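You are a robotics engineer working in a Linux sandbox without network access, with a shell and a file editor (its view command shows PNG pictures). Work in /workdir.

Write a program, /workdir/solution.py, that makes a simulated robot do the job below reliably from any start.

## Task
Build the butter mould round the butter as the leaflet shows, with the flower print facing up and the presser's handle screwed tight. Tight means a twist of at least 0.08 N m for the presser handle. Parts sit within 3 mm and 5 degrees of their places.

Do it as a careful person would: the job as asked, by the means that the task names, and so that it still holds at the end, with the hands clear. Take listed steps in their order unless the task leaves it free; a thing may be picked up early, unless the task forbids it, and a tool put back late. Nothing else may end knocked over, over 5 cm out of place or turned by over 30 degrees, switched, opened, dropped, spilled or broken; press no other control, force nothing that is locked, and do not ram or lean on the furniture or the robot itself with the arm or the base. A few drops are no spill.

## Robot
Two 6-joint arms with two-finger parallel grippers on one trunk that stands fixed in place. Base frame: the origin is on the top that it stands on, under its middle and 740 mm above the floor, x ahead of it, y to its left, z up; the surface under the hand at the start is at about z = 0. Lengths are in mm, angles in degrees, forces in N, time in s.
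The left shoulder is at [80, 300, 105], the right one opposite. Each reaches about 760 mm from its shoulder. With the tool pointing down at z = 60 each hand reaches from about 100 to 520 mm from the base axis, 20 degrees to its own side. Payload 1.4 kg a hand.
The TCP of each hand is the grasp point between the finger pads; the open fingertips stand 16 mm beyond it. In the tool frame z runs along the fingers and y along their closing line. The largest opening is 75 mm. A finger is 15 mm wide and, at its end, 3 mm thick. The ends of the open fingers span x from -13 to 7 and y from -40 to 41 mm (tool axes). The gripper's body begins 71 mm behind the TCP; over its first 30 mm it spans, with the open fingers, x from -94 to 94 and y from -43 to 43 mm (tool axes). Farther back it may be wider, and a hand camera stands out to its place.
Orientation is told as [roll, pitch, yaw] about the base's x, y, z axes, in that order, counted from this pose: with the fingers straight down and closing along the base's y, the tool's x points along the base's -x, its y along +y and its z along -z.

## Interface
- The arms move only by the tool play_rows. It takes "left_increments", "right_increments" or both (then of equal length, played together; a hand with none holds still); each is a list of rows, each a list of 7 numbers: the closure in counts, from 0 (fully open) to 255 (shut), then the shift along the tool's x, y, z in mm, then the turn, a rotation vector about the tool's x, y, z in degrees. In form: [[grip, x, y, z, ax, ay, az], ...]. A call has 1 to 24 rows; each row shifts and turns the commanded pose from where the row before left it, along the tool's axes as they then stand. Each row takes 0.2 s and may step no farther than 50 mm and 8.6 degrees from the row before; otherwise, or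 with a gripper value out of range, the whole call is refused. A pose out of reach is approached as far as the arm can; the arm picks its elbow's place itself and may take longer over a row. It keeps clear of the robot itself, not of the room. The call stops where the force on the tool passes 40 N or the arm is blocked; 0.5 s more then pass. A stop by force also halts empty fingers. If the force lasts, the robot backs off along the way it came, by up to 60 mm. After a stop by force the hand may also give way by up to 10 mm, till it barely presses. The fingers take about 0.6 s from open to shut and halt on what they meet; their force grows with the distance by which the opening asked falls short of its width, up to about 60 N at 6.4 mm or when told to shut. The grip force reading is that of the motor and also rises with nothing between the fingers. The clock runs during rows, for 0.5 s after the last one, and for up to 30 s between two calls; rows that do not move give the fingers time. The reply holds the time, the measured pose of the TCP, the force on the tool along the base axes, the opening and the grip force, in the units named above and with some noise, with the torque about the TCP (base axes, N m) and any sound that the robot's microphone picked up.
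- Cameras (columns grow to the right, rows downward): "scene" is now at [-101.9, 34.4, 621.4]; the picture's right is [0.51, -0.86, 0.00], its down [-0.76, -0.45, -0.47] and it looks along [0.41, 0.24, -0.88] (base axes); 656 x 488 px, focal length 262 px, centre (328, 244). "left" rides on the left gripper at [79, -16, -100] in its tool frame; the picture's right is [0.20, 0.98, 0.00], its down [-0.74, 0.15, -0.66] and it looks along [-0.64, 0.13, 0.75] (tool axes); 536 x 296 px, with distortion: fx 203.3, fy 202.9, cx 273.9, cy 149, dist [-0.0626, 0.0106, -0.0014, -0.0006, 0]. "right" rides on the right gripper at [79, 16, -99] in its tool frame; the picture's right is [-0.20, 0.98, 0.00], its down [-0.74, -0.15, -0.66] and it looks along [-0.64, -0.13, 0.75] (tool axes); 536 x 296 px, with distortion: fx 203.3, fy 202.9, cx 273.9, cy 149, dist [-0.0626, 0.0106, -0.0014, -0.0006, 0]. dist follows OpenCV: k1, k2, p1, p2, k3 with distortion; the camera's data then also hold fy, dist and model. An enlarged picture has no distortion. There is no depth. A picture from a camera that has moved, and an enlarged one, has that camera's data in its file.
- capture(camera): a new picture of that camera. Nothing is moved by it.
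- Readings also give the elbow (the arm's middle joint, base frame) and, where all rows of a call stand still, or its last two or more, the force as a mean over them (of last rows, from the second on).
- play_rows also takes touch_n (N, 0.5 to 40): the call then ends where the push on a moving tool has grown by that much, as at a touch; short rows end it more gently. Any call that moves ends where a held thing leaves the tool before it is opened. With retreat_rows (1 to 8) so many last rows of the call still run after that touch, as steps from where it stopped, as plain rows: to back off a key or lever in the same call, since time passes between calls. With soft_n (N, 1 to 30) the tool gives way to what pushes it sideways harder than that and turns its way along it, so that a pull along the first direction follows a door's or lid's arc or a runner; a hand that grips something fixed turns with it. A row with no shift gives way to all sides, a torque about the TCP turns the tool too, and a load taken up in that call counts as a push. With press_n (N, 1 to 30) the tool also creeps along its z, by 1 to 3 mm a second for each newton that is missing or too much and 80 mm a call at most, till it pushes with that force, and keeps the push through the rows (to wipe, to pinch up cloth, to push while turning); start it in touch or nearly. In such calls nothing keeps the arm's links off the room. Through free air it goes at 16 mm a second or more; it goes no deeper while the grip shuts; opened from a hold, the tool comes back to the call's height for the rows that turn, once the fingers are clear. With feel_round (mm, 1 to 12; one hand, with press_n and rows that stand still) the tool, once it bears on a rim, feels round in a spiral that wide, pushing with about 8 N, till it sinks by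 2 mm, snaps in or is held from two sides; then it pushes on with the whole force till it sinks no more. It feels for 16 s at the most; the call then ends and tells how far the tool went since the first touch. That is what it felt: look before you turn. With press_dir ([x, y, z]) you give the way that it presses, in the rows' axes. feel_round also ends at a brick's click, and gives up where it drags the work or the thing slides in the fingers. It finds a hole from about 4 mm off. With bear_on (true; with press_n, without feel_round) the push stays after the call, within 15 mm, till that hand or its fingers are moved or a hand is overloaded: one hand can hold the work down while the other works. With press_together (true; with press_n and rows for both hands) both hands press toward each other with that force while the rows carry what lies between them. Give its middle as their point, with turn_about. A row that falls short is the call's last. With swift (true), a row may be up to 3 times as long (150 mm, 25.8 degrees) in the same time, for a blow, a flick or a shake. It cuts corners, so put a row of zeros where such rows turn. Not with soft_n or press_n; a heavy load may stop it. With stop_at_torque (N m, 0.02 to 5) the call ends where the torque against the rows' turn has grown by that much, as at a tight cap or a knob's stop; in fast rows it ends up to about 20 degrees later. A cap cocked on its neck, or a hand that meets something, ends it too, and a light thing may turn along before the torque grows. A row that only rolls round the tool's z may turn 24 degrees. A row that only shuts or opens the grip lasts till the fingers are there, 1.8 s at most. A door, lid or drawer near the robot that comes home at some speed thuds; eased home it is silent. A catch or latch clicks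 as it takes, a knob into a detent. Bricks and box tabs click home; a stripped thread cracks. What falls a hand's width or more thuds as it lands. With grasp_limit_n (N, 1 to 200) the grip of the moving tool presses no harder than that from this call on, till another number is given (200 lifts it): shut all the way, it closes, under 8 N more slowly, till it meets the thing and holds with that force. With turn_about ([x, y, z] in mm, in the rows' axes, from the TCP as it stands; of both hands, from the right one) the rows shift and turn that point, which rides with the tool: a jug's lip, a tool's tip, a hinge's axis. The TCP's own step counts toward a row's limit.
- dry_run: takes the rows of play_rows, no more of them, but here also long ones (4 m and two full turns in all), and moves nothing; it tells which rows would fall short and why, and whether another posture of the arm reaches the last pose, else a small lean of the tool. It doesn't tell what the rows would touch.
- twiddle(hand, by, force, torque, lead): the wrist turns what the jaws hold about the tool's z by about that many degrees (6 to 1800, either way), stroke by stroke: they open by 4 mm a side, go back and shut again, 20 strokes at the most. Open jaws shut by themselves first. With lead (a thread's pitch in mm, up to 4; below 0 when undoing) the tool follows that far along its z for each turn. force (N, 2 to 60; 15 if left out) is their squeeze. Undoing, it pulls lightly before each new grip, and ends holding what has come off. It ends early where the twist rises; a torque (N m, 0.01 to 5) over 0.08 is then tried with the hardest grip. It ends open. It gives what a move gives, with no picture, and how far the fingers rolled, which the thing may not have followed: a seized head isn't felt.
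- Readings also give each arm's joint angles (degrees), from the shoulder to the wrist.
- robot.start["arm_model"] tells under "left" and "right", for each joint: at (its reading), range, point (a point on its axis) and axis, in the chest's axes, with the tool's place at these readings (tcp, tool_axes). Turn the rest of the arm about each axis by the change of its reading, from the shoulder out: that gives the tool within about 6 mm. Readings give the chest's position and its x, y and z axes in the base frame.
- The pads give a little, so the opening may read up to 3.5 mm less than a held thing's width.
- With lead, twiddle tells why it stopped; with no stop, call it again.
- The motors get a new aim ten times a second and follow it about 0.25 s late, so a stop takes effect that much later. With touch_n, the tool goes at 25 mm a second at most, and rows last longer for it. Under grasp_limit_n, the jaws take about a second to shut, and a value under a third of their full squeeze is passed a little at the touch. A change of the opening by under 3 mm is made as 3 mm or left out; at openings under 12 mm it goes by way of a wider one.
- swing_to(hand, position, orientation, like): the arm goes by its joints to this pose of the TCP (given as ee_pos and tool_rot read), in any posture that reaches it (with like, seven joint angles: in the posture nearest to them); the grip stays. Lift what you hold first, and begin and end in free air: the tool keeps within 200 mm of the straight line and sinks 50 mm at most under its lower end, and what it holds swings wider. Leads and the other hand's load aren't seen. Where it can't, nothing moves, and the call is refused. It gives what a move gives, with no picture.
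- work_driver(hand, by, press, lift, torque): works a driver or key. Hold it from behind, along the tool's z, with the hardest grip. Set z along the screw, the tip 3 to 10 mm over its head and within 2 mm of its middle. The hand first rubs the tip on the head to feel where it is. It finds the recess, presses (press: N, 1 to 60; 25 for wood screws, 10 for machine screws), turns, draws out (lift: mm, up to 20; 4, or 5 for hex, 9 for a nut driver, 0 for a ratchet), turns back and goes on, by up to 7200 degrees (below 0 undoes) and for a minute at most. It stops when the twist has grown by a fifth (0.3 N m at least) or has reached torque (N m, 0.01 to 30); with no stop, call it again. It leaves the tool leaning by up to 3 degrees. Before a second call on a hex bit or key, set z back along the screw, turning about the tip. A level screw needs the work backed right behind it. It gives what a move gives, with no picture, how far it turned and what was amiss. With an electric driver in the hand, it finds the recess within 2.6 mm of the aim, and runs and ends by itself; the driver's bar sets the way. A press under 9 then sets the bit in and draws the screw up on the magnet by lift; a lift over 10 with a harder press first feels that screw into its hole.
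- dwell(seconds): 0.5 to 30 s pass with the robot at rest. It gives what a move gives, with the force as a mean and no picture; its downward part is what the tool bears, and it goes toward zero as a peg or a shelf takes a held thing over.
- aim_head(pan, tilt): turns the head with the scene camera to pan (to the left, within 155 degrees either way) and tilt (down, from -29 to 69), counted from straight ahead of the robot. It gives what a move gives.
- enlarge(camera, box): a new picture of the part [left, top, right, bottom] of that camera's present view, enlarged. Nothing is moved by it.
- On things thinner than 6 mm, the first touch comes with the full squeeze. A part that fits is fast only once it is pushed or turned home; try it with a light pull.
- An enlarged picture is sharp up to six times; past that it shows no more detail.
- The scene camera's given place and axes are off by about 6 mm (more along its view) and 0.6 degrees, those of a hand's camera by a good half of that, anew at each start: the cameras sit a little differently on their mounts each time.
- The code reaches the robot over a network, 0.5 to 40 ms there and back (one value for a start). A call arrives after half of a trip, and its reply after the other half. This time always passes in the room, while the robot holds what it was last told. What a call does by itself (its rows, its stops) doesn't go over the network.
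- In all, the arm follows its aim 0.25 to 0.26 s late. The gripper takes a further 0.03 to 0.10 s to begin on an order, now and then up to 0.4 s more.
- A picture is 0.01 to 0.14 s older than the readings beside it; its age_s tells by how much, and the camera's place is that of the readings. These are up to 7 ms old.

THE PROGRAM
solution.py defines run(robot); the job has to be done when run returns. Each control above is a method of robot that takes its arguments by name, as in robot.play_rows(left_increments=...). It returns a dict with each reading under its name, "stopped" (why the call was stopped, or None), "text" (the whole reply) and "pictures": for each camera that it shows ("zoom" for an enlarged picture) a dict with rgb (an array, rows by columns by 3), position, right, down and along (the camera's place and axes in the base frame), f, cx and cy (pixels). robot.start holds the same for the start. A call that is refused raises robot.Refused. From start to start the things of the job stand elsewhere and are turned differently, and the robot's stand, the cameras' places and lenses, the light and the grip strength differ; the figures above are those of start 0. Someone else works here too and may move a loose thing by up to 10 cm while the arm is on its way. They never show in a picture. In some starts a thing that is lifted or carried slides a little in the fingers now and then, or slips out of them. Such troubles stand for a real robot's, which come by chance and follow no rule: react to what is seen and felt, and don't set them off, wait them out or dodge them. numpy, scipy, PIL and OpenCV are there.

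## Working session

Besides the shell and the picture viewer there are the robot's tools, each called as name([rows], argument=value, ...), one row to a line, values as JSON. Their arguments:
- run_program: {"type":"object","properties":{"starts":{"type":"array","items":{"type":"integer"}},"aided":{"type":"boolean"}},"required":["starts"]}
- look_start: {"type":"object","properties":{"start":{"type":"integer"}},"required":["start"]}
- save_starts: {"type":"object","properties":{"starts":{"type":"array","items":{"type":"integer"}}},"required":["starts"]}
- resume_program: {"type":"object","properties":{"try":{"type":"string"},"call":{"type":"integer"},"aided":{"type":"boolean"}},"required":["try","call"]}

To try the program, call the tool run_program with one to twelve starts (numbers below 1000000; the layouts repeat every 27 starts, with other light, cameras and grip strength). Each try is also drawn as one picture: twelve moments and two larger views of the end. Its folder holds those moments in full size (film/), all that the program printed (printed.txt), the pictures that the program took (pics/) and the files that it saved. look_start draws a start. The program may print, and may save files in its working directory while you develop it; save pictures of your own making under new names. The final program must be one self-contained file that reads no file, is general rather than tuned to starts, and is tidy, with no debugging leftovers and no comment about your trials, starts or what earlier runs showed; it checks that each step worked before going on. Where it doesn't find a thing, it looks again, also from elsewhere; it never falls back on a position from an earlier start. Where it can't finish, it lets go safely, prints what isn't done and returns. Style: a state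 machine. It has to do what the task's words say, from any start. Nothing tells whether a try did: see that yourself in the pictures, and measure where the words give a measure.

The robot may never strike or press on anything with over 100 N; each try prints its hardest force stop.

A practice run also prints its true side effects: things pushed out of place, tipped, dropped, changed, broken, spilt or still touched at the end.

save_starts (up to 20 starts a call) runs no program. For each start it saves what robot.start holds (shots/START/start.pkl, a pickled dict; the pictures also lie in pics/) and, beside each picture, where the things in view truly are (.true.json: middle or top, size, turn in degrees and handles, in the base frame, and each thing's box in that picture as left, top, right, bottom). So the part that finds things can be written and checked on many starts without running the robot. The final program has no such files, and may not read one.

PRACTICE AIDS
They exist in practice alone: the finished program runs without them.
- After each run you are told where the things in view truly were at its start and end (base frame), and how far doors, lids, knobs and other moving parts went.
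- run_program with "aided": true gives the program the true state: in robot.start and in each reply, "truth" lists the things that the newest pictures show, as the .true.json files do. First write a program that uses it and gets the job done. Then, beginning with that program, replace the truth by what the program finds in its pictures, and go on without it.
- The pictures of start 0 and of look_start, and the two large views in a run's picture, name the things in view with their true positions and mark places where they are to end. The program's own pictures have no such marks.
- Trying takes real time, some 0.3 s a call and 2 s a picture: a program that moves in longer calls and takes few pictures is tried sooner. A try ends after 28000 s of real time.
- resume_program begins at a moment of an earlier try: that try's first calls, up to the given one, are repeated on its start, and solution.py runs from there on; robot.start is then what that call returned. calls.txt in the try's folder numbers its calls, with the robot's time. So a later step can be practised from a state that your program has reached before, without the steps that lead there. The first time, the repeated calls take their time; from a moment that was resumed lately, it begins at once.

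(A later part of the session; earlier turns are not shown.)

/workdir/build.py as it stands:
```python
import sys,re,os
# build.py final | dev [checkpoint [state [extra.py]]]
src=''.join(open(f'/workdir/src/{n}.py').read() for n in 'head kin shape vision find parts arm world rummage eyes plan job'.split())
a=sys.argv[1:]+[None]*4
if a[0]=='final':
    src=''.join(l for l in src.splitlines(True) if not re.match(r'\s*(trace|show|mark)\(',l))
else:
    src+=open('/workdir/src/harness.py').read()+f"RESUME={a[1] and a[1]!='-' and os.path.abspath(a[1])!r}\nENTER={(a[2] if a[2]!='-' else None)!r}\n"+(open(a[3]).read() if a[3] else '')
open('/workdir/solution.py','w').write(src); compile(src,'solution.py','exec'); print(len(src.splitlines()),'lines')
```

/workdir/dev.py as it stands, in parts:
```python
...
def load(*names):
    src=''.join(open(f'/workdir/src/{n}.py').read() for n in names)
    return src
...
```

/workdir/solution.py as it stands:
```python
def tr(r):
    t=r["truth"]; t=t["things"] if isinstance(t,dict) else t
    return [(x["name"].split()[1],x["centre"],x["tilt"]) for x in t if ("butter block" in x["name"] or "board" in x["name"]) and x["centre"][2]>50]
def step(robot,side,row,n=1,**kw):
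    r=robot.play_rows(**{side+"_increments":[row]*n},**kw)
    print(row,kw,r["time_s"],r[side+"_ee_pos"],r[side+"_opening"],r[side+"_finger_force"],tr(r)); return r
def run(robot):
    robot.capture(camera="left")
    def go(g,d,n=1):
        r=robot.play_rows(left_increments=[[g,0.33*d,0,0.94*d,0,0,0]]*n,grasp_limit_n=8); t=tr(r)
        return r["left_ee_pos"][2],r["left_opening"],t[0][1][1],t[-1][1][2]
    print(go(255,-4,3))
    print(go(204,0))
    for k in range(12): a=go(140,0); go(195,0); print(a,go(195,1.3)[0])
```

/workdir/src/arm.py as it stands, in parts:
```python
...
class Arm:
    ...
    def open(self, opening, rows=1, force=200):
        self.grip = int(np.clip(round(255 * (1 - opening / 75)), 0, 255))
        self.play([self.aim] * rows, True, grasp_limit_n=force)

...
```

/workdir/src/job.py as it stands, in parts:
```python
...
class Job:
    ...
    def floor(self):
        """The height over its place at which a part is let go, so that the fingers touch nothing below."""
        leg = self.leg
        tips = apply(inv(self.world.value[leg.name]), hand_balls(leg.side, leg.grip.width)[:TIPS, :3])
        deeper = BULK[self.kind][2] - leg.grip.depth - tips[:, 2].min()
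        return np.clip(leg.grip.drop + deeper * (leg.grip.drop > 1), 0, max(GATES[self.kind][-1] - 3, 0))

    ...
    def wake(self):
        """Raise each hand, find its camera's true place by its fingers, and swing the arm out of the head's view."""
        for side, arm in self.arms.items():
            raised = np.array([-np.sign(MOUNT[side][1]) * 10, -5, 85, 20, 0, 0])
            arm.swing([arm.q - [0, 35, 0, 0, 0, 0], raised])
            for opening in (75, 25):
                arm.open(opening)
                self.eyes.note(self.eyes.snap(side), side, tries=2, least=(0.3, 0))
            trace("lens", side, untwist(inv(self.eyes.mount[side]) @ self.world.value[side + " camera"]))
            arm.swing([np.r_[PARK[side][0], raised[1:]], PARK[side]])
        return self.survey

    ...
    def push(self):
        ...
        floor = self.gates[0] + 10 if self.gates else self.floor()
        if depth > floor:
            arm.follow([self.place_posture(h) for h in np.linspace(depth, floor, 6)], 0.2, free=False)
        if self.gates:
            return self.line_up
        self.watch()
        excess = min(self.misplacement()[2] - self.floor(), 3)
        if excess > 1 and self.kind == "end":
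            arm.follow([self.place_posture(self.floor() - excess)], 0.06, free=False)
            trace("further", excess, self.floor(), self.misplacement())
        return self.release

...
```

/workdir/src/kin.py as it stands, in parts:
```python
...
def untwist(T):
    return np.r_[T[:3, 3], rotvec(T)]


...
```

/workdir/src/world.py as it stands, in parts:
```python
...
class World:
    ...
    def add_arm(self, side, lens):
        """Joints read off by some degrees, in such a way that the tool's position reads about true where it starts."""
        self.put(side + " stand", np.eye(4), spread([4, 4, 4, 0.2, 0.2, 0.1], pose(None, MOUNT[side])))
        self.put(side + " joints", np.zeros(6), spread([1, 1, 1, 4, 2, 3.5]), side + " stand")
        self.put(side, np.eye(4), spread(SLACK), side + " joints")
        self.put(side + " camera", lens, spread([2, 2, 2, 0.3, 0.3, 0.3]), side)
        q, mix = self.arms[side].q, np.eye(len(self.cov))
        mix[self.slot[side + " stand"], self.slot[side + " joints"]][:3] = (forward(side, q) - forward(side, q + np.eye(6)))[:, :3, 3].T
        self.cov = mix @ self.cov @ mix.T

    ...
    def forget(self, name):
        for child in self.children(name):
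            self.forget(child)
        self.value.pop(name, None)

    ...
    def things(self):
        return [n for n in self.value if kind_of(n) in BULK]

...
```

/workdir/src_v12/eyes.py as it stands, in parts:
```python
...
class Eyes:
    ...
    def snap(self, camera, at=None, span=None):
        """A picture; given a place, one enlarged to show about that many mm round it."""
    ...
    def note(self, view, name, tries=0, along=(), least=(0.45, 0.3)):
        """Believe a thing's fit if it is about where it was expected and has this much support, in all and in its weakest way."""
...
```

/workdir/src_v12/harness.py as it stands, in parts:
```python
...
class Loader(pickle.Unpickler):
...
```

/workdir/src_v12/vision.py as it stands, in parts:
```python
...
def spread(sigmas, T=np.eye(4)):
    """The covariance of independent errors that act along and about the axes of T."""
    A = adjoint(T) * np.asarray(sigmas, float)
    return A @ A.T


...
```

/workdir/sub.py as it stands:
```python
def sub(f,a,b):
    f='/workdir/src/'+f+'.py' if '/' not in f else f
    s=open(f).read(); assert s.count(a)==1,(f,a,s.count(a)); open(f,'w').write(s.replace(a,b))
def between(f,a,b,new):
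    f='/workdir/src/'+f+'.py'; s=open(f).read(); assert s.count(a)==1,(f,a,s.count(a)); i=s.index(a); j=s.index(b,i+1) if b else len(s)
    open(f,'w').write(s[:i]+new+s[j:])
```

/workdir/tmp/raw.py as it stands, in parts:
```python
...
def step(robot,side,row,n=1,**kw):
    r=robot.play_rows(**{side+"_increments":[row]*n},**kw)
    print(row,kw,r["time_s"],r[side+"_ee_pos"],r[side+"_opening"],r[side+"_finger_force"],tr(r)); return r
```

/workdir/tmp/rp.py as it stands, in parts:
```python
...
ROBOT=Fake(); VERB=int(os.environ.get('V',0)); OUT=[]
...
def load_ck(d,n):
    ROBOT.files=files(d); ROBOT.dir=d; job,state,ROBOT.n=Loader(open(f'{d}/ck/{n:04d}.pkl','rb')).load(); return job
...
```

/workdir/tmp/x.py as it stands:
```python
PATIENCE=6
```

```bash
cd /workdir && cat > tmp/c40.py <<'EOF'
exec(open('/workdir/tmp/rp.py').read().split("if __name__")[0])
R=[]
for d in [d for g in '052 050 045'.split() for d in sorted(glob.glob(f'runs/{g}*'))]:
    cks=sorted(glob.glob(d+'/ck/*')); o={s:[] for s in MOUNT}
    for f in (cks[0],cks[len(cks)//2],cks[-1]):
        job,_,_=Loader(open(f,'rb')).load(); w=job.world
        for s in MOUNT: o[s].append((untwist(inv(job.eyes.mount[s])@w.value[s+' camera']),np.sqrt(np.diag(w.cov)[w.slot[s+' camera']])))
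    for s in MOUNT:
        R.append([x[0] for x in o[s]])
        if '052' in d: print(d[5:],s[0],o[s][0][0],o[s][1][0],o[s][0][1][:3],o[s][1][1][:3])
R=np.array(R); print(R.mean(0),R.std(0),(R[:,1]-R[:,0]).std(0))
EOF
python3 tmp/c40.py; cat src/vision.py
```

```text
052_start224 l [ 2.43  1.45 -3.01 -0.09  0.1  -0.08] [ 2.33  2.02 -4.34  0.01  0.14 -0.02] [0.6  0.53 0.8 ] [0.31 0.25 0.31]
052_start224 r [-0.38 -4.16  1.74  0.05 -0.06 -0.13] [-0.38 -4.16  1.74  0.05 -0.06 -0.13] [0.55 0.49 0.66] [0.55 0.49 0.66]
052_start231 l [ 2.78  0.47 -1.84  0.02  0.05 -0.02] [ 2.86  1.01 -2.16  0.27  0.02  0.02] [0.61 0.53 0.71] [0.43 0.35 0.46]
052_start231 r [ 0.14 -1.49 -1.05  0.13  0.1   0.15] [ 0.3  -0.92 -1.5   0.4   0.05  0.19] [0.58 0.52 0.69] [0.34 0.28 0.37]
052_start243 l [-1.45 -4.1  -3.58  0.19 -0.12 -0.08] [-1.28 -3.63 -4.46  0.32 -0.21 -0.05] [0.59 0.52 0.72] [0.33 0.3  0.35]
052_start243 r [-1.98 -3.42  5.32  0.08  0.02 -0.07] [-1.97 -3.61  5.82  0.07  0.01 -0.08] [0.54 0.48 0.72] [0.5  0.45 0.61]
052_start244 l [ 2.06 -0.71 -5.42  0.05  0.06  0.02] [ 1.93  0.29 -6.64  0.47  0.18  0.26] [0.63 0.63 1.2 ] [0.35 0.35 0.48]
052_start244 r [-5.65 -4.22 -5.23  0.19 -0.27  0.19] [-5.62 -3.43 -6.64  0.36 -0.28  0.19] [0.6  0.53 0.77] [0.36 0.37 0.37]
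052_start245 l [-2.28  2.19 -2.37 -0.07 -0.1  -0.06] [-2.63  2.89 -2.59  0.26  0.04 -0.08] [0.59 0.53 0.77] [0.29 0.25 0.3 ]
052_start245 r [-2.44  1.37 -0.43 -0.03 -0.06 -0.03] [-2.44  1.37 -0.43 -0.03 -0.06 -0.03] [0.59 0.52 0.7 ] [0.59 0.52 0.7 ]
052_start246 l [ 5.48 -3.12 -1.5   0.07  0.32  0.09] [ 5.6  -2.7  -2.69  0.07  0.33  0.21] [0.59 0.51 0.72] [0.25 0.24 0.26]
052_start246 r [-3.05 -0.15  1.57 -0.07 -0.07  0.18] [-3.24 -0.36  1.35 -0.22  0.02  0.23] [0.57 0.5  0.67] [0.5  0.42 0.57]
052_start247 l [ 2.25 -1.37  1.15 -0.11  0.15  0.02] [ 2.46 -1.43  1.   -0.15  0.08  0.02] [0.57 0.5  0.7 ] [0.4  0.33 0.43]
052_start247 r [ 1.55  3.15 -1.06 -0.14  0.11  0.08] [ 1.58  3.9  -2.41  0.09  0.1   0.07] [0.58 0.52 0.73] [0.37 0.3  0.4 ]
052_start248 l [ 0.7  -0.39 -2.35 -0.03  0.05 -0.06] [ 0.25 -0.15 -2.55  0.07  0.26 -0.01] [0.59 0.51 0.73] [0.41 0.33 0.46]
052_start248 r [ 2.41 -1.63 -4.27  0.02  0.08 -0.26] [ 2.21 -1.09 -6.74 -0.1   0.08 -0.45] [0.61 0.57 0.93] [0.37 0.33 0.4 ]
052_start249 l [ 4.41  0.84  4.87  0.01  0.01 -0.05] [4.56 0.55 6.44 0.01 0.13 0.35] [0.58 0.58 1.11] [0.29 0.26 0.35]
052_start249 r [-4.57 -3.82 -4.02  0.11 -0.23  0.06] [-4.33 -3.55 -4.55  0.16 -0.3   0.12] [0.6  0.52 0.74] [0.53 0.46 0.6 ]
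052_start250 l [ 2.18 -2.52  4.87  0.01  0.11  0.  ] [ 1.96 -2.49  4.92  0.02  0.25  0.  ] [0.55 0.5  0.78] [0.36 0.32 0.41]
052_start250 r [-1.16  0.87  5.11 -0.13 -0.15  0.01] [-0.56  1.06  5.11 -0.02 -0.4   0.05] [0.55 0.49 0.7 ] [0.31 0.3  0.36]
052_start251 l [-0.48  0.86 -2.21 -0.02 -0.13 -0.18] [-0.02  1.63 -2.7   0.33 -0.28 -0.18] [0.59 0.54 0.75] [0.27 0.25 0.27]
052_start251 r [-0.76  2.96 -2.25 -0.06 -0.07 -0.  ] [-0.76  2.96 -2.25 -0.06 -0.07 -0.  ] [0.59 0.53 0.74] [0.59 0.53 0.74]
052_start252 l [ 0.34  2.18  0.08 -0.08 -0.03  0.07] [ 0.34  2.18  0.08 -0.08 -0.03  0.07] [0.59 0.52 0.74] [0.59 0.52 0.74]
052_start252 r [ 3.   -2.04 -0.09  0.    0.12 -0.14] [ 2.7  -2.12  0.38  0.02  0.2  -0.17] [0.56 0.51 0.69] [0.29 0.26 0.33]
[[ 0.31 -0.55 -0.02 -0.01  0.01 -0.02]
 [ 0.31 -0.31 -0.47  0.04  0.02 -0.  ]
 [ 0.34 -0.26 -0.56  0.04  0.01  0.  ]] [[2.25 2.4  3.21 0.1  0.11 0.11]
 [2.26 2.5  3.66 0.2  0.17 0.15]
 [2.29 2.55 3.74 0.2  0.17 0.16]] [0.24 0.35 0.68 0.16 0.1  0.08]


# ---------------------------------------------------------------- fitting shapes to pictures

class View:
    """An undistorted picture and the pose of its camera."""

    def __init__(self, picture, T=None):
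        rgb = np.ascontiguousarray(picture["rgb"])
        self.f, self.centre = picture["f"], np.array([picture["cx"], picture["cy"]]) - 0.5
        self.size = np.array(rgb.shape[1::-1])
        if picture.get("dist") is not None:
            lens = np.array([[self.f, 0, self.centre[0]], [0, picture["fy"], self.centre[1]], [0, 0, 1]])
            ideal = lens.copy()
            ideal[1, 1] = self.f
            rgb = cv2.undistort(rgb, lens, np.array(picture["dist"], float), None, ideal)
        self.rgb = rgb
        self.T = camera_pose(picture) if T is None else T
        self.colour = tint_of(rgb)
        self.slopes = {}

    def project(self, points):
        p = apply(inv(self.T), points)
        return self.centre + self.f * p[..., :2] / np.maximum(p[..., 2:], 1.0)

    def rays(self, pixels):
        return np.c_[(pixels - self.centre) / self.f, np.ones(len(pixels))] @ self.T[:3, :3].T

    def covers(self, pixels, border=3):
        return ((pixels > border) & (pixels < self.size - 1 - border)).all(-1)

    def gradient(self, blur, pixels, normals):
        """The change of colour across the picture along the normals, scaled to a step's height."""
        if blur not in self.slopes:
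            soft = cv2.GaussianBlur(self.colour, (0, 0), blur) * np.float32(2.5 * np.hypot(blur, 1.0) / 8)
            self.slopes[blur] = cv2.Sobel(soft, -1, 1, 0), cv2.Sobel(soft, -1, 0, 1)
        gx, gy = (lookup(g, pixels) for g in self.slopes[blur])
        return gx * normals[:, None, :1].astype(np.float32) + gy * normals[:, None, 1:].astype(np.float32)


def camera_pose(picture):
    axes = np.c_[picture["right"], picture["down"], picture["along"]]
    return pose(Rotation.from_matrix(axes).as_matrix(), picture["position"])


def lookup(image, pixels):
    pixels = pixels.astype(np.float32)
    return cv2.remap(image, pixels[..., 0], pixels[..., 1], cv2.INTER_LINEAR, borderMode=cv2.BORDER_CONSTANT)


def adjoint(T):
    """Carries a small motion (mm, degrees) from the axes of T into the axes that T is given in."""
    R, p = T[:3, :3], T[:3, 3]
    return np.block([[R, np.radians(np.cross(p, R.T).T)], [np.zeros((3, 3)), R]])


def spread(sigmas, T=np.eye(4)):
    """The covariance of independent errors that act along and about the axes of T."""
    A = adjoint(T) * np.asarray(sigmas, float)
    return A @ A.T


class Samples:
    """Points on the edges of a shape that a view shows, with the step in colour to expect across each."""

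    def __init__(self, shape, T, view, others, spacing):
        self.view = view
        placed = shape.moved(T)
        eye = view.T[:3, 3]
        a, b, n1, n2 = placed.edges.transpose(1, 0, 2)
        front1, front2 = ((eye - a) * n1).sum(1) > 0, ((eye - a) * n2).sum(1) > 0
        shown = (front1 != front2) | (placed.creased & front1)
        length = np.linalg.norm(b - a, axis=1)
        depth = np.maximum(np.linalg.norm((a + b) / 2 - eye, axis=1), 40.0)
        count = np.where(shown, np.ceil(length * view.f / depth / spacing), 0).astype(int)
        edge = np.repeat(np.arange(len(a)), count)
        along = (np.arange(len(edge)) - np.repeat(np.cumsum(count) - count, count) + 0.5) / count[edge]
        way = (b - a)[edge] / length[edge, None]
        points = a[edge] + way * (along * length[edge])[:, None]
        pixels = view.project(points)
        tangent = (view.project(points + 0.1 * way) - pixels) * 10
        stretch = np.linalg.norm(tangent, axis=1) + 1e-9
        normals = np.c_[tangent[:, 1], -tangent[:, 0]] / stretch[:, None]
        weight = np.minimum(stretch * length[edge] / count[edge] / spacing, 1.5)
        keep = view.covers(pixels) & ((points - eye) @ view.T[:3, 2] > 20)
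        edge, points, pixels, normals, weight = (v[keep] for v in (edge, points, pixels, normals, weight))
        keep = np.zeros(len(edge), bool)
        step = np.zeros((len(edge), 3))
        if len(edge):
            scene = Shape.joined([placed, others])
            distance = (points - eye) @ view.T[:3, 2]
            clear = (n1 + n2)[edge] * 0.35
            keep = scene.cast(eye, points + clear - eye)[0] > 0.995
            tint1, tint2 = (scene.cast(eye, view.rays(pixels + s * normals))[1] for s in (2.0, -2.0))
            for s in (3.5, -3.5):
                keep &= others.cast(eye, view.rays(pixels + s * normals))[0] > distance - 3
            step = np.where(placed.contrast[edge].any(1)[:, None], placed.contrast[edge], tint1 - tint2)
            weight = weight * np.where(np.linalg.norm(step, axis=1) > 15, 1.0, 0.5)
        self.edge, self.pixels, self.normals, self.weight = (v[keep] for v in (edge, pixels, normals, weight))
        self.points = apply(inv(T), points[keep])
        height = np.linalg.norm(step[keep], axis=1)
        self.unsigned = np.interp(height, [15, 30, 60], [1, 0.7, 0]).astype(np.float32)
        self.scale = view.f / np.linalg.norm(points[keep] - eye, axis=1)
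        self.step = (step[keep] / np.maximum(height, 1)[:, None]).astype(np.float32)

    def response(self, pixels, blur):
        """How much each place looks like the sample's edge, in steps of colour."""
        g = self.view.gradient(blur, pixels, self.normals)
        size = np.sqrt((g * g).sum(2))
        agree = (g * self.step[:, None]).sum(2)
        return np.clip(1.5 * agree, self.unsigned[:, None] * size, size)

    def motion(self, T):
        """Pixels per mm and per degree that the samples move with the shape."""
        here = self.view.project(apply(T, self.points))
        return np.stack([(self.view.project(apply(T @ twist(d), self.points)) - here) * 100 for d in np.eye(6) / 100], -1)

    def offsets(self, T, reach):
        """The distance along each normal to the edge in the picture, and how far to trust it."""
        way = np.arange(-reach - 1, reach + 1.01, 0.5)
        here = self.view.project(apply(T, self.points))
        line = here[:, None] + self.normals[:, None] * way[None, :, None]
        side = (self.normals[:, ::-1] * [1.3, -1.3])[:, None]
        profile = sum(self.response(line + k * side, 0.8) for k in (-1, 0, 1)) / 3
        mid, before, after = profile[:, 1:-1], profile[:, :-2], profile[:, 2:]
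        merit = (mid >= before) * (mid > after) * mid / (mid + 25) * np.exp(-0.5 * (way[1:-1] / (0.7 * reach)) ** 2)
        rows, best = np.arange(len(here)), merit.argmax(1)
        m, b, a = mid[rows, best], before[rows, best], after[rows, best]
        offset = way[best + 1] + 0.25 * (a - b) / np.maximum(2 * m - a - b, 1e-6)
        trust = np.where(merit[rows, best] > 0, m * m / (m * m + 15.0 ** 2), 0)
        return np.where(trust > 0, offset, 0), trust


Fit = namedtuple("Fit", "T cov support amount weakest")


def refine(shape, T, prior, cov, view, others, reaches):
    """Draw the shape's edges onto those in the picture, held by what was known before; a whole edge may be a little off."""
    known = np.linalg.inv(cov + 1e-8 * np.eye(6))
    for reach in reaches:
        s = Samples(shape, T, view, others, 7.0)
        if not len(s.edge):
            return Fit(T, cov, 0.0, 0.0, 0.0)
        J = (s.motion(T) * s.normals[:, :, None]).sum(1)
        noise = (0.7 + 0.2 * reach) ** 2 + np.bincount(s.edge, s.weight)[s.edge] * (0.15 * s.scale) ** 2
        reach = np.hypot(reach, 0.6 * s.scale.mean())
        for _ in range(2):
            offset, trust = s.offsets(T, reach)
            away, move = untwist(inv(prior) @ T), np.zeros(6)
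            for scale in np.array([0.6, 0.4, 0.3, 0.25]) * reach:
                w = s.weight * trust / (1 + ((offset - J @ move) / scale) ** 2) ** 2 / noise
                info = known + J.T @ (w[:, None] * J)
                move = np.linalg.solve(info, J.T @ (w * offset) - known @ away)
            T = T @ twist(move)
    met = s.weight * trust * np.exp(-0.5 * ((offset - J @ move) / np.hypot(1.2, 0.3 * s.scale)) ** 2)
    borne, due = (J[:, :3].T @ (w[:, None] * J[:, :3]) + 3 * np.mean(J[:, :3] ** 2) * np.eye(3) for w in (met, s.weight))
    weakest = np.linalg.eigvals(np.linalg.solve(due, borne)).real.min()
    return Fit(T, np.linalg.inv(info), met.sum() / s.weight.sum(), s.weight.sum(), weakest)


def guesses(shape, T, cov, view, others, most):
    """The likeliest poses on a grid along the three ways in which the picture is least sure."""
    s = Samples(shape, T, view, others, 7.0)
    if len(s.edge) > 160:
        s = Samples(shape, T, view, others, 7.0 * len(s.edge) / 160)
    if len(s.edge) < 8:
        return [T]
    root = np.linalg.cholesky(cov + 1e-8 * np.eye(6))
    motion = s.motion(T) @ root
    _, size, ways = np.linalg.svd(motion.reshape(-1, 6) / np.sqrt(len(s.edge)), full_matrices=False)
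    blur = float(np.clip(np.round((125 * size[:3].prod() / 6000) ** (1 / 3) / 1.5), 1.5, 6))
    axes = [np.linspace(-2.8, 2.8, 2 * min(int(2.8 * v / (1.5 * blur)) + 1, 20) + 1) for v in size[:3]]
    grid = np.stack(np.meshgrid(*axes, indexing="ij"), -1).reshape(-1, 3)
    grid = grid[np.linalg.norm(grid, axis=1) < 3.2]
    moves = grid @ ways[:3]
    r = s.response(s.pixels[:, None] + (motion @ moves.T).transpose(0, 2, 1), blur)
    score = s.weight @ (r / (r + 30)) / s.weight.sum() - 0.004 * (grid ** 2).sum(1)
    found, top = [], score.max()
    while len(found) < most and score.max() > 0.8 * top - 0.01:
        best = score.argmax()
        found.append(T @ twist(root @ moves[best]))
        score[np.linalg.norm((grid - grid[best]) * size[:3], axis=1) < 4 * blur] = -1
    return found


def fit(shape, T, cov, view, others, tries):
    """The pose of a shape that is near T, with covariance cov in its own axes."""
    doubt = np.sqrt(np.trace(cov[:3, :3]) + np.trace(cov[3:, 3:]) / 3) * view.f / max(np.linalg.norm((T - view.T)[:3, 3]), 80)
    if tries and doubt > 3:
        rough = [refine(shape, start, T, cov, view, others, (9, 5, 3)) for start in guesses(shape, T, cov, view, others, tries)]
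        start = max(rough, key=lambda f: f.support * np.sqrt(f.amount)).T
    else:
        start = refine(shape, T, T, cov, view, others, (np.clip(2.5 * doubt, 4, 10),)).T
    return refine(shape, start, T, cov, view, others, (4, 2.5))
```

```bash
cd /workdir && for s in 244 248 249 243; do grep -m6 "note [lr] [lr]\|lens" runs/052_start$s/log.txt | cut -c1-130; done; cat > tmp/c41.py <<'EOF'
# replay the finger calibration of wake
exec(open('/workdir/tmp/rp.py').read().split("if __name__")[0])
R=[]
for d in [d for g in sys.argv[1:] for d in sorted(glob.glob(f'runs/{g}*'))]:
    cks=sorted(glob.glob(d+'/ck/*')); last,_,_=Loader(open(cks[-1],'rb')).load()
    job=load_ck(d,int(cks[0][-8:-4])); w=job.world; ns=sorted(ROBOT.files)[:4]; L=[]
    trace=lambda *a: L.append((round(a[3],2),int(a[6]),a[8]))
    for k,s in enumerate(MOUNT):
        old=untwist(inv(job.eyes.mount[s])@w.value[s+' camera']); fin=untwist(inv(job.eyes.mount[s])@last.world.value[s+' camera']); L.clear()
        w.put(s+' camera',job.eyes.mount[s],spread([3,3,5,.35,.35,.35]),s)
        for n in w.things(): w.forget(n)
        for n,o in zip(ns[2*k:2*k+2],(75,25)):
            ROBOT.n=n-1; w.arms[s].reply[s+'_opening']=o
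            job.eyes.note(job.eyes.snap(s),s,tries=4,least=(0.3,0))
        new=untwist(inv(job.eyes.mount[s])@w.value[s+' camera']); R.append((old,new,fin))
        if abs(new[2]-old[2])>0.9 or min(l[0] for l in L)<0.5: print(d[5:],s[0],old[:3],new[:3],fin[:3],np.sqrt(np.diag(w.cov)[w.slot[s+' camera']])[2].round(2),np.array(L).ravel())
R=np.array(R); print(len(R),R.mean(0)[:,:3],R.std(0)[:,:3],(R[:,1]-R[:,2]).std(0),np.abs(R[:,1]).max(0))
EOF
python3 tmp/c41.py 052 050 045 042
```

```text
   3     5  note l left 0.55 0.35 64 3.96 [-3.43 -0.64  0.95 -0.21 -0.08  0.18] True
   5     6  note l left 0.72 0.63 55 5.61 [-1.1  -0.73  2.62  0.24  0.01 -0.14] True
   5     6 lens left [ 2.06 -0.71 -5.42  0.05  0.06  0.02]
  10    19  note r right 0.87 0.78 63 21.03 [-8.14  4.71  0.85 -0.06 -0.2  -0.32] True
  12    20  note r right 0.89 0.82 59 0.12 [ 0.06 -0.01  0.08  0.03 -0.   -0.02] True
  12    20 lens right [-5.65 -4.22 -5.23  0.19 -0.27  0.19]
   3     4  note l left 0.91 0.83 63 1.58 [-1.94 -0.48  1.5   0.03  0.02  0.07] True
   5     5  note l left 0.89 0.83 56 0.08 [ 0.04  0.03  0.08 -0.02  0.01  0.01] True
   5     5 lens left [ 0.7  -0.39 -2.35 -0.03  0.05 -0.06]
  10    18  note r right 0.79 0.70 62 6.26 [-3.31 -3.5   1.33 -0.05 -0.04  0.15] True
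  12    19  note r right 0.86 0.76 55 1.10 [-0.13  0.16  0.82 -0.07 -0.01  0.11] True
  12    19 lens right [ 2.41 -1.63 -4.27  0.02  0.08 -0.26]
   3     4  note l left 0.69 0.54 68 8.26 [ 2.55 -4.6  -2.   -0.09 -0.    0.26] True
   5     5  note l left 0.78 0.73 63 2.08 [ 0.25 -0.57 -1.17  0.03 -0.   -0.2 ] True
   5     5 lens left [ 4.41  0.84  4.87  0.01  0.01 -0.05]
  10    18  note r right 0.90 0.81 63 13.75 [-6.67  3.79  0.3  -0.12 -0.14 -0.23] True
  12    19  note r right 0.91 0.83 56 0.13 [0.05 0.03 0.1  0.02 0.01 0.03] True
  12    19 lens right [-4.57 -3.82 -4.02  0.11 -0.23  0.06]
   3     4  note l left 0.91 0.83 63 8.55 [-5.33  2.84 -0.28 -0.14 -0.15 -0.  ] True
   5     5  note l left 0.92 0.84 56 0.10 [ 0.03  0.05  0.02 -0.05 -0.   -0.02] True
   5     5 lens left [-1.45 -4.1  -3.58  0.19 -0.12 -0.08]
  10    18  note r right 0.90 0.82 70 9.85 [ 0.33  1.94 -6.06 -0.06 -0.08 -0.03] True
  12    19  note r right 0.91 0.83 63 0.45 [ 0.03  0.14 -0.33  0.06  0.01  0.1 ] True
  12    19 lens right [-1.98 -3.42  5.32  0.08  0.02 -0.07]
052_start224 l [ 2.43  1.45 -3.01] [ 2.52  1.69 -4.03] [ 2.47  2.05 -4.45] 0.8 [0.92 1.   1.   0.92 0.   1.  ]
052_start244 l [ 2.06 -0.71 -5.42] [ 2.28  0.49 -9.4 ] [ 2.17  0.48 -7.69] 0.91 [0.85 4.   1.   0.85 0.   1.  ]
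052_start248 r [ 2.41 -1.63 -4.27] [ 2.62 -1.24 -6.02] [ 2.24 -0.97 -6.9 ] 0.82 [0.89 3.   1.   0.89 0.   1.  ]
052_start249 l [4.41 0.84 4.87] [ 4.61 -0.32  8.17] [4.71 0.63 6.32] 0.65 [0.91 5.   1.   0.87 0.   1.  ]
052_start250 l [ 2.18 -2.52  4.87] [ 2.26 -2.75  5.81] [ 1.91 -2.44  5.01] 0.7 [0.89 3.   1.   0.81 0.   1.  ]
050_start219 r [2.34 3.2  6.96] [2.36 2.79 8.45] [2.54 3.44 7.14] 0.66 [0.89 5.   1.   0.87 0.   1.  ]
050_start224 l [ 2.43  1.45 -2.97] [ 2.53  1.69 -4.01] [ 2.54  2.1  -4.41] 0.81 [0.92 1.   1.   0.92 0.   1.  ]
050_start227 l [ 1.27  2.71 -3.33] [ 1.36  3.41 -4.98] [ 1.02  4.15 -5.68] 0.86 [0.93 2.   1.   0.88 0.   1.  ]
050_start227 r [-0.28  0.26  5.07] [-0.32 -0.02  5.98] [-0.44 -0.21  4.77] 0.68 [0.87 1.   1.   0.87 0.   1.  ]
050_start233 l [ 1.57  0.08 -3.25] [ 1.66  0.28 -4.25] [ 1.87  0.33 -4.19] 0.81 [0.9 1.  1.  0.9 0.  1. ]
050_start241 r [-1.17 -5.4  -6.13] [-1.28 -5.29 -7.4 ] [-1.18 -5.31 -7.1 ] 0.8 [0.84 5.   1.   0.88 0.   1.  ]
045_start189 l [ 0.16  0.5  -3.96] [ 0.18  1.04 -6.01] [ 0.52  0.32 -5.6 ] 0.85 [0.9  1.   1.   0.89 0.   1.  ]
045_start200 r [-1.17  2.16 -3.11] [-1.07  3.02 -5.48] [-0.58  3.03 -5.35] 0.84 [0.91 2.   1.   0.89 0.   1.  ]
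045_start209 l [-1.6   3.02 -2.68] [-1.65  3.48 -3.73] [-1.97  3.6  -3.68] 0.84 [0.91 2.   1.   0.85 0.   1.  ]
045_start214 l [0.6  3.96 8.33] [0.57 3.62 9.83] [0.36 4.35 8.74] 0.65 [0.93 5.   1.   0.91 0.   1.  ]
042_start164 r [ 1.81 -1.8   6.49] [ 1.94 -2.36  8.09] [ 1.64 -2.08  6.44] 0.63 [0.92 3.   1.   0.91 0.   1.  ]
042_start171 l [ 1.87  0.32 -4.3 ] [ 1.98  0.84 -5.97] [ 2.    0.79 -5.33] 0.86 [0.89 1.   1.   0.83 0.   1.  ]
042_start179 r [ 2.09 -0.38 -4.05] [ 2.38  1.06 -8.76] [ 2.18  0.46 -7.24] 0.85 [0.92 3.   1.   0.92 0.   1.  ]
042_start184 r [3.15 1.65 7.09] [3.23 1.08 9.33] [3.55 1.97 7.  ] 0.65 [0.91 4.   1.   0.83 0.   1.  ]
96 [[ 0.29 -0.47  0.12]
 [ 0.3  -0.44 -0.01]
 [ 0.29 -0.19 -0.4 ]] [[2.29 2.32 3.22]
 [2.39 2.42 4.1 ]
 [2.37 2.45 3.73]] [0.26 0.36 0.64 0.15 0.11 0.06] [5.87 5.42 9.83 0.21 0.25 0.36]
```

```bash
cd /workdir && cat > /tmp/e4.py <<'EOF'
from sub import *
sub('world','spread([2, 2, 2, 0.3, 0.3, 0.3])','spread([3, 3, 5, 0.35, 0.35, 0.35])')
sub('job','side, tries=2, least=(0.3, 0))','side, tries=4, least=(0.3, 0))')
sub('job','self.floor() - excess)]','self.floor() - excess / 2)]')
EOF
PYTHONPATH=. python3 /tmp/e4.py; python3 build.py dev - - tmp/x.py; df -h /workdir | tail -1
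```

```text
2624 lines
/dev/vda        252G   43G   39G  53% /
```

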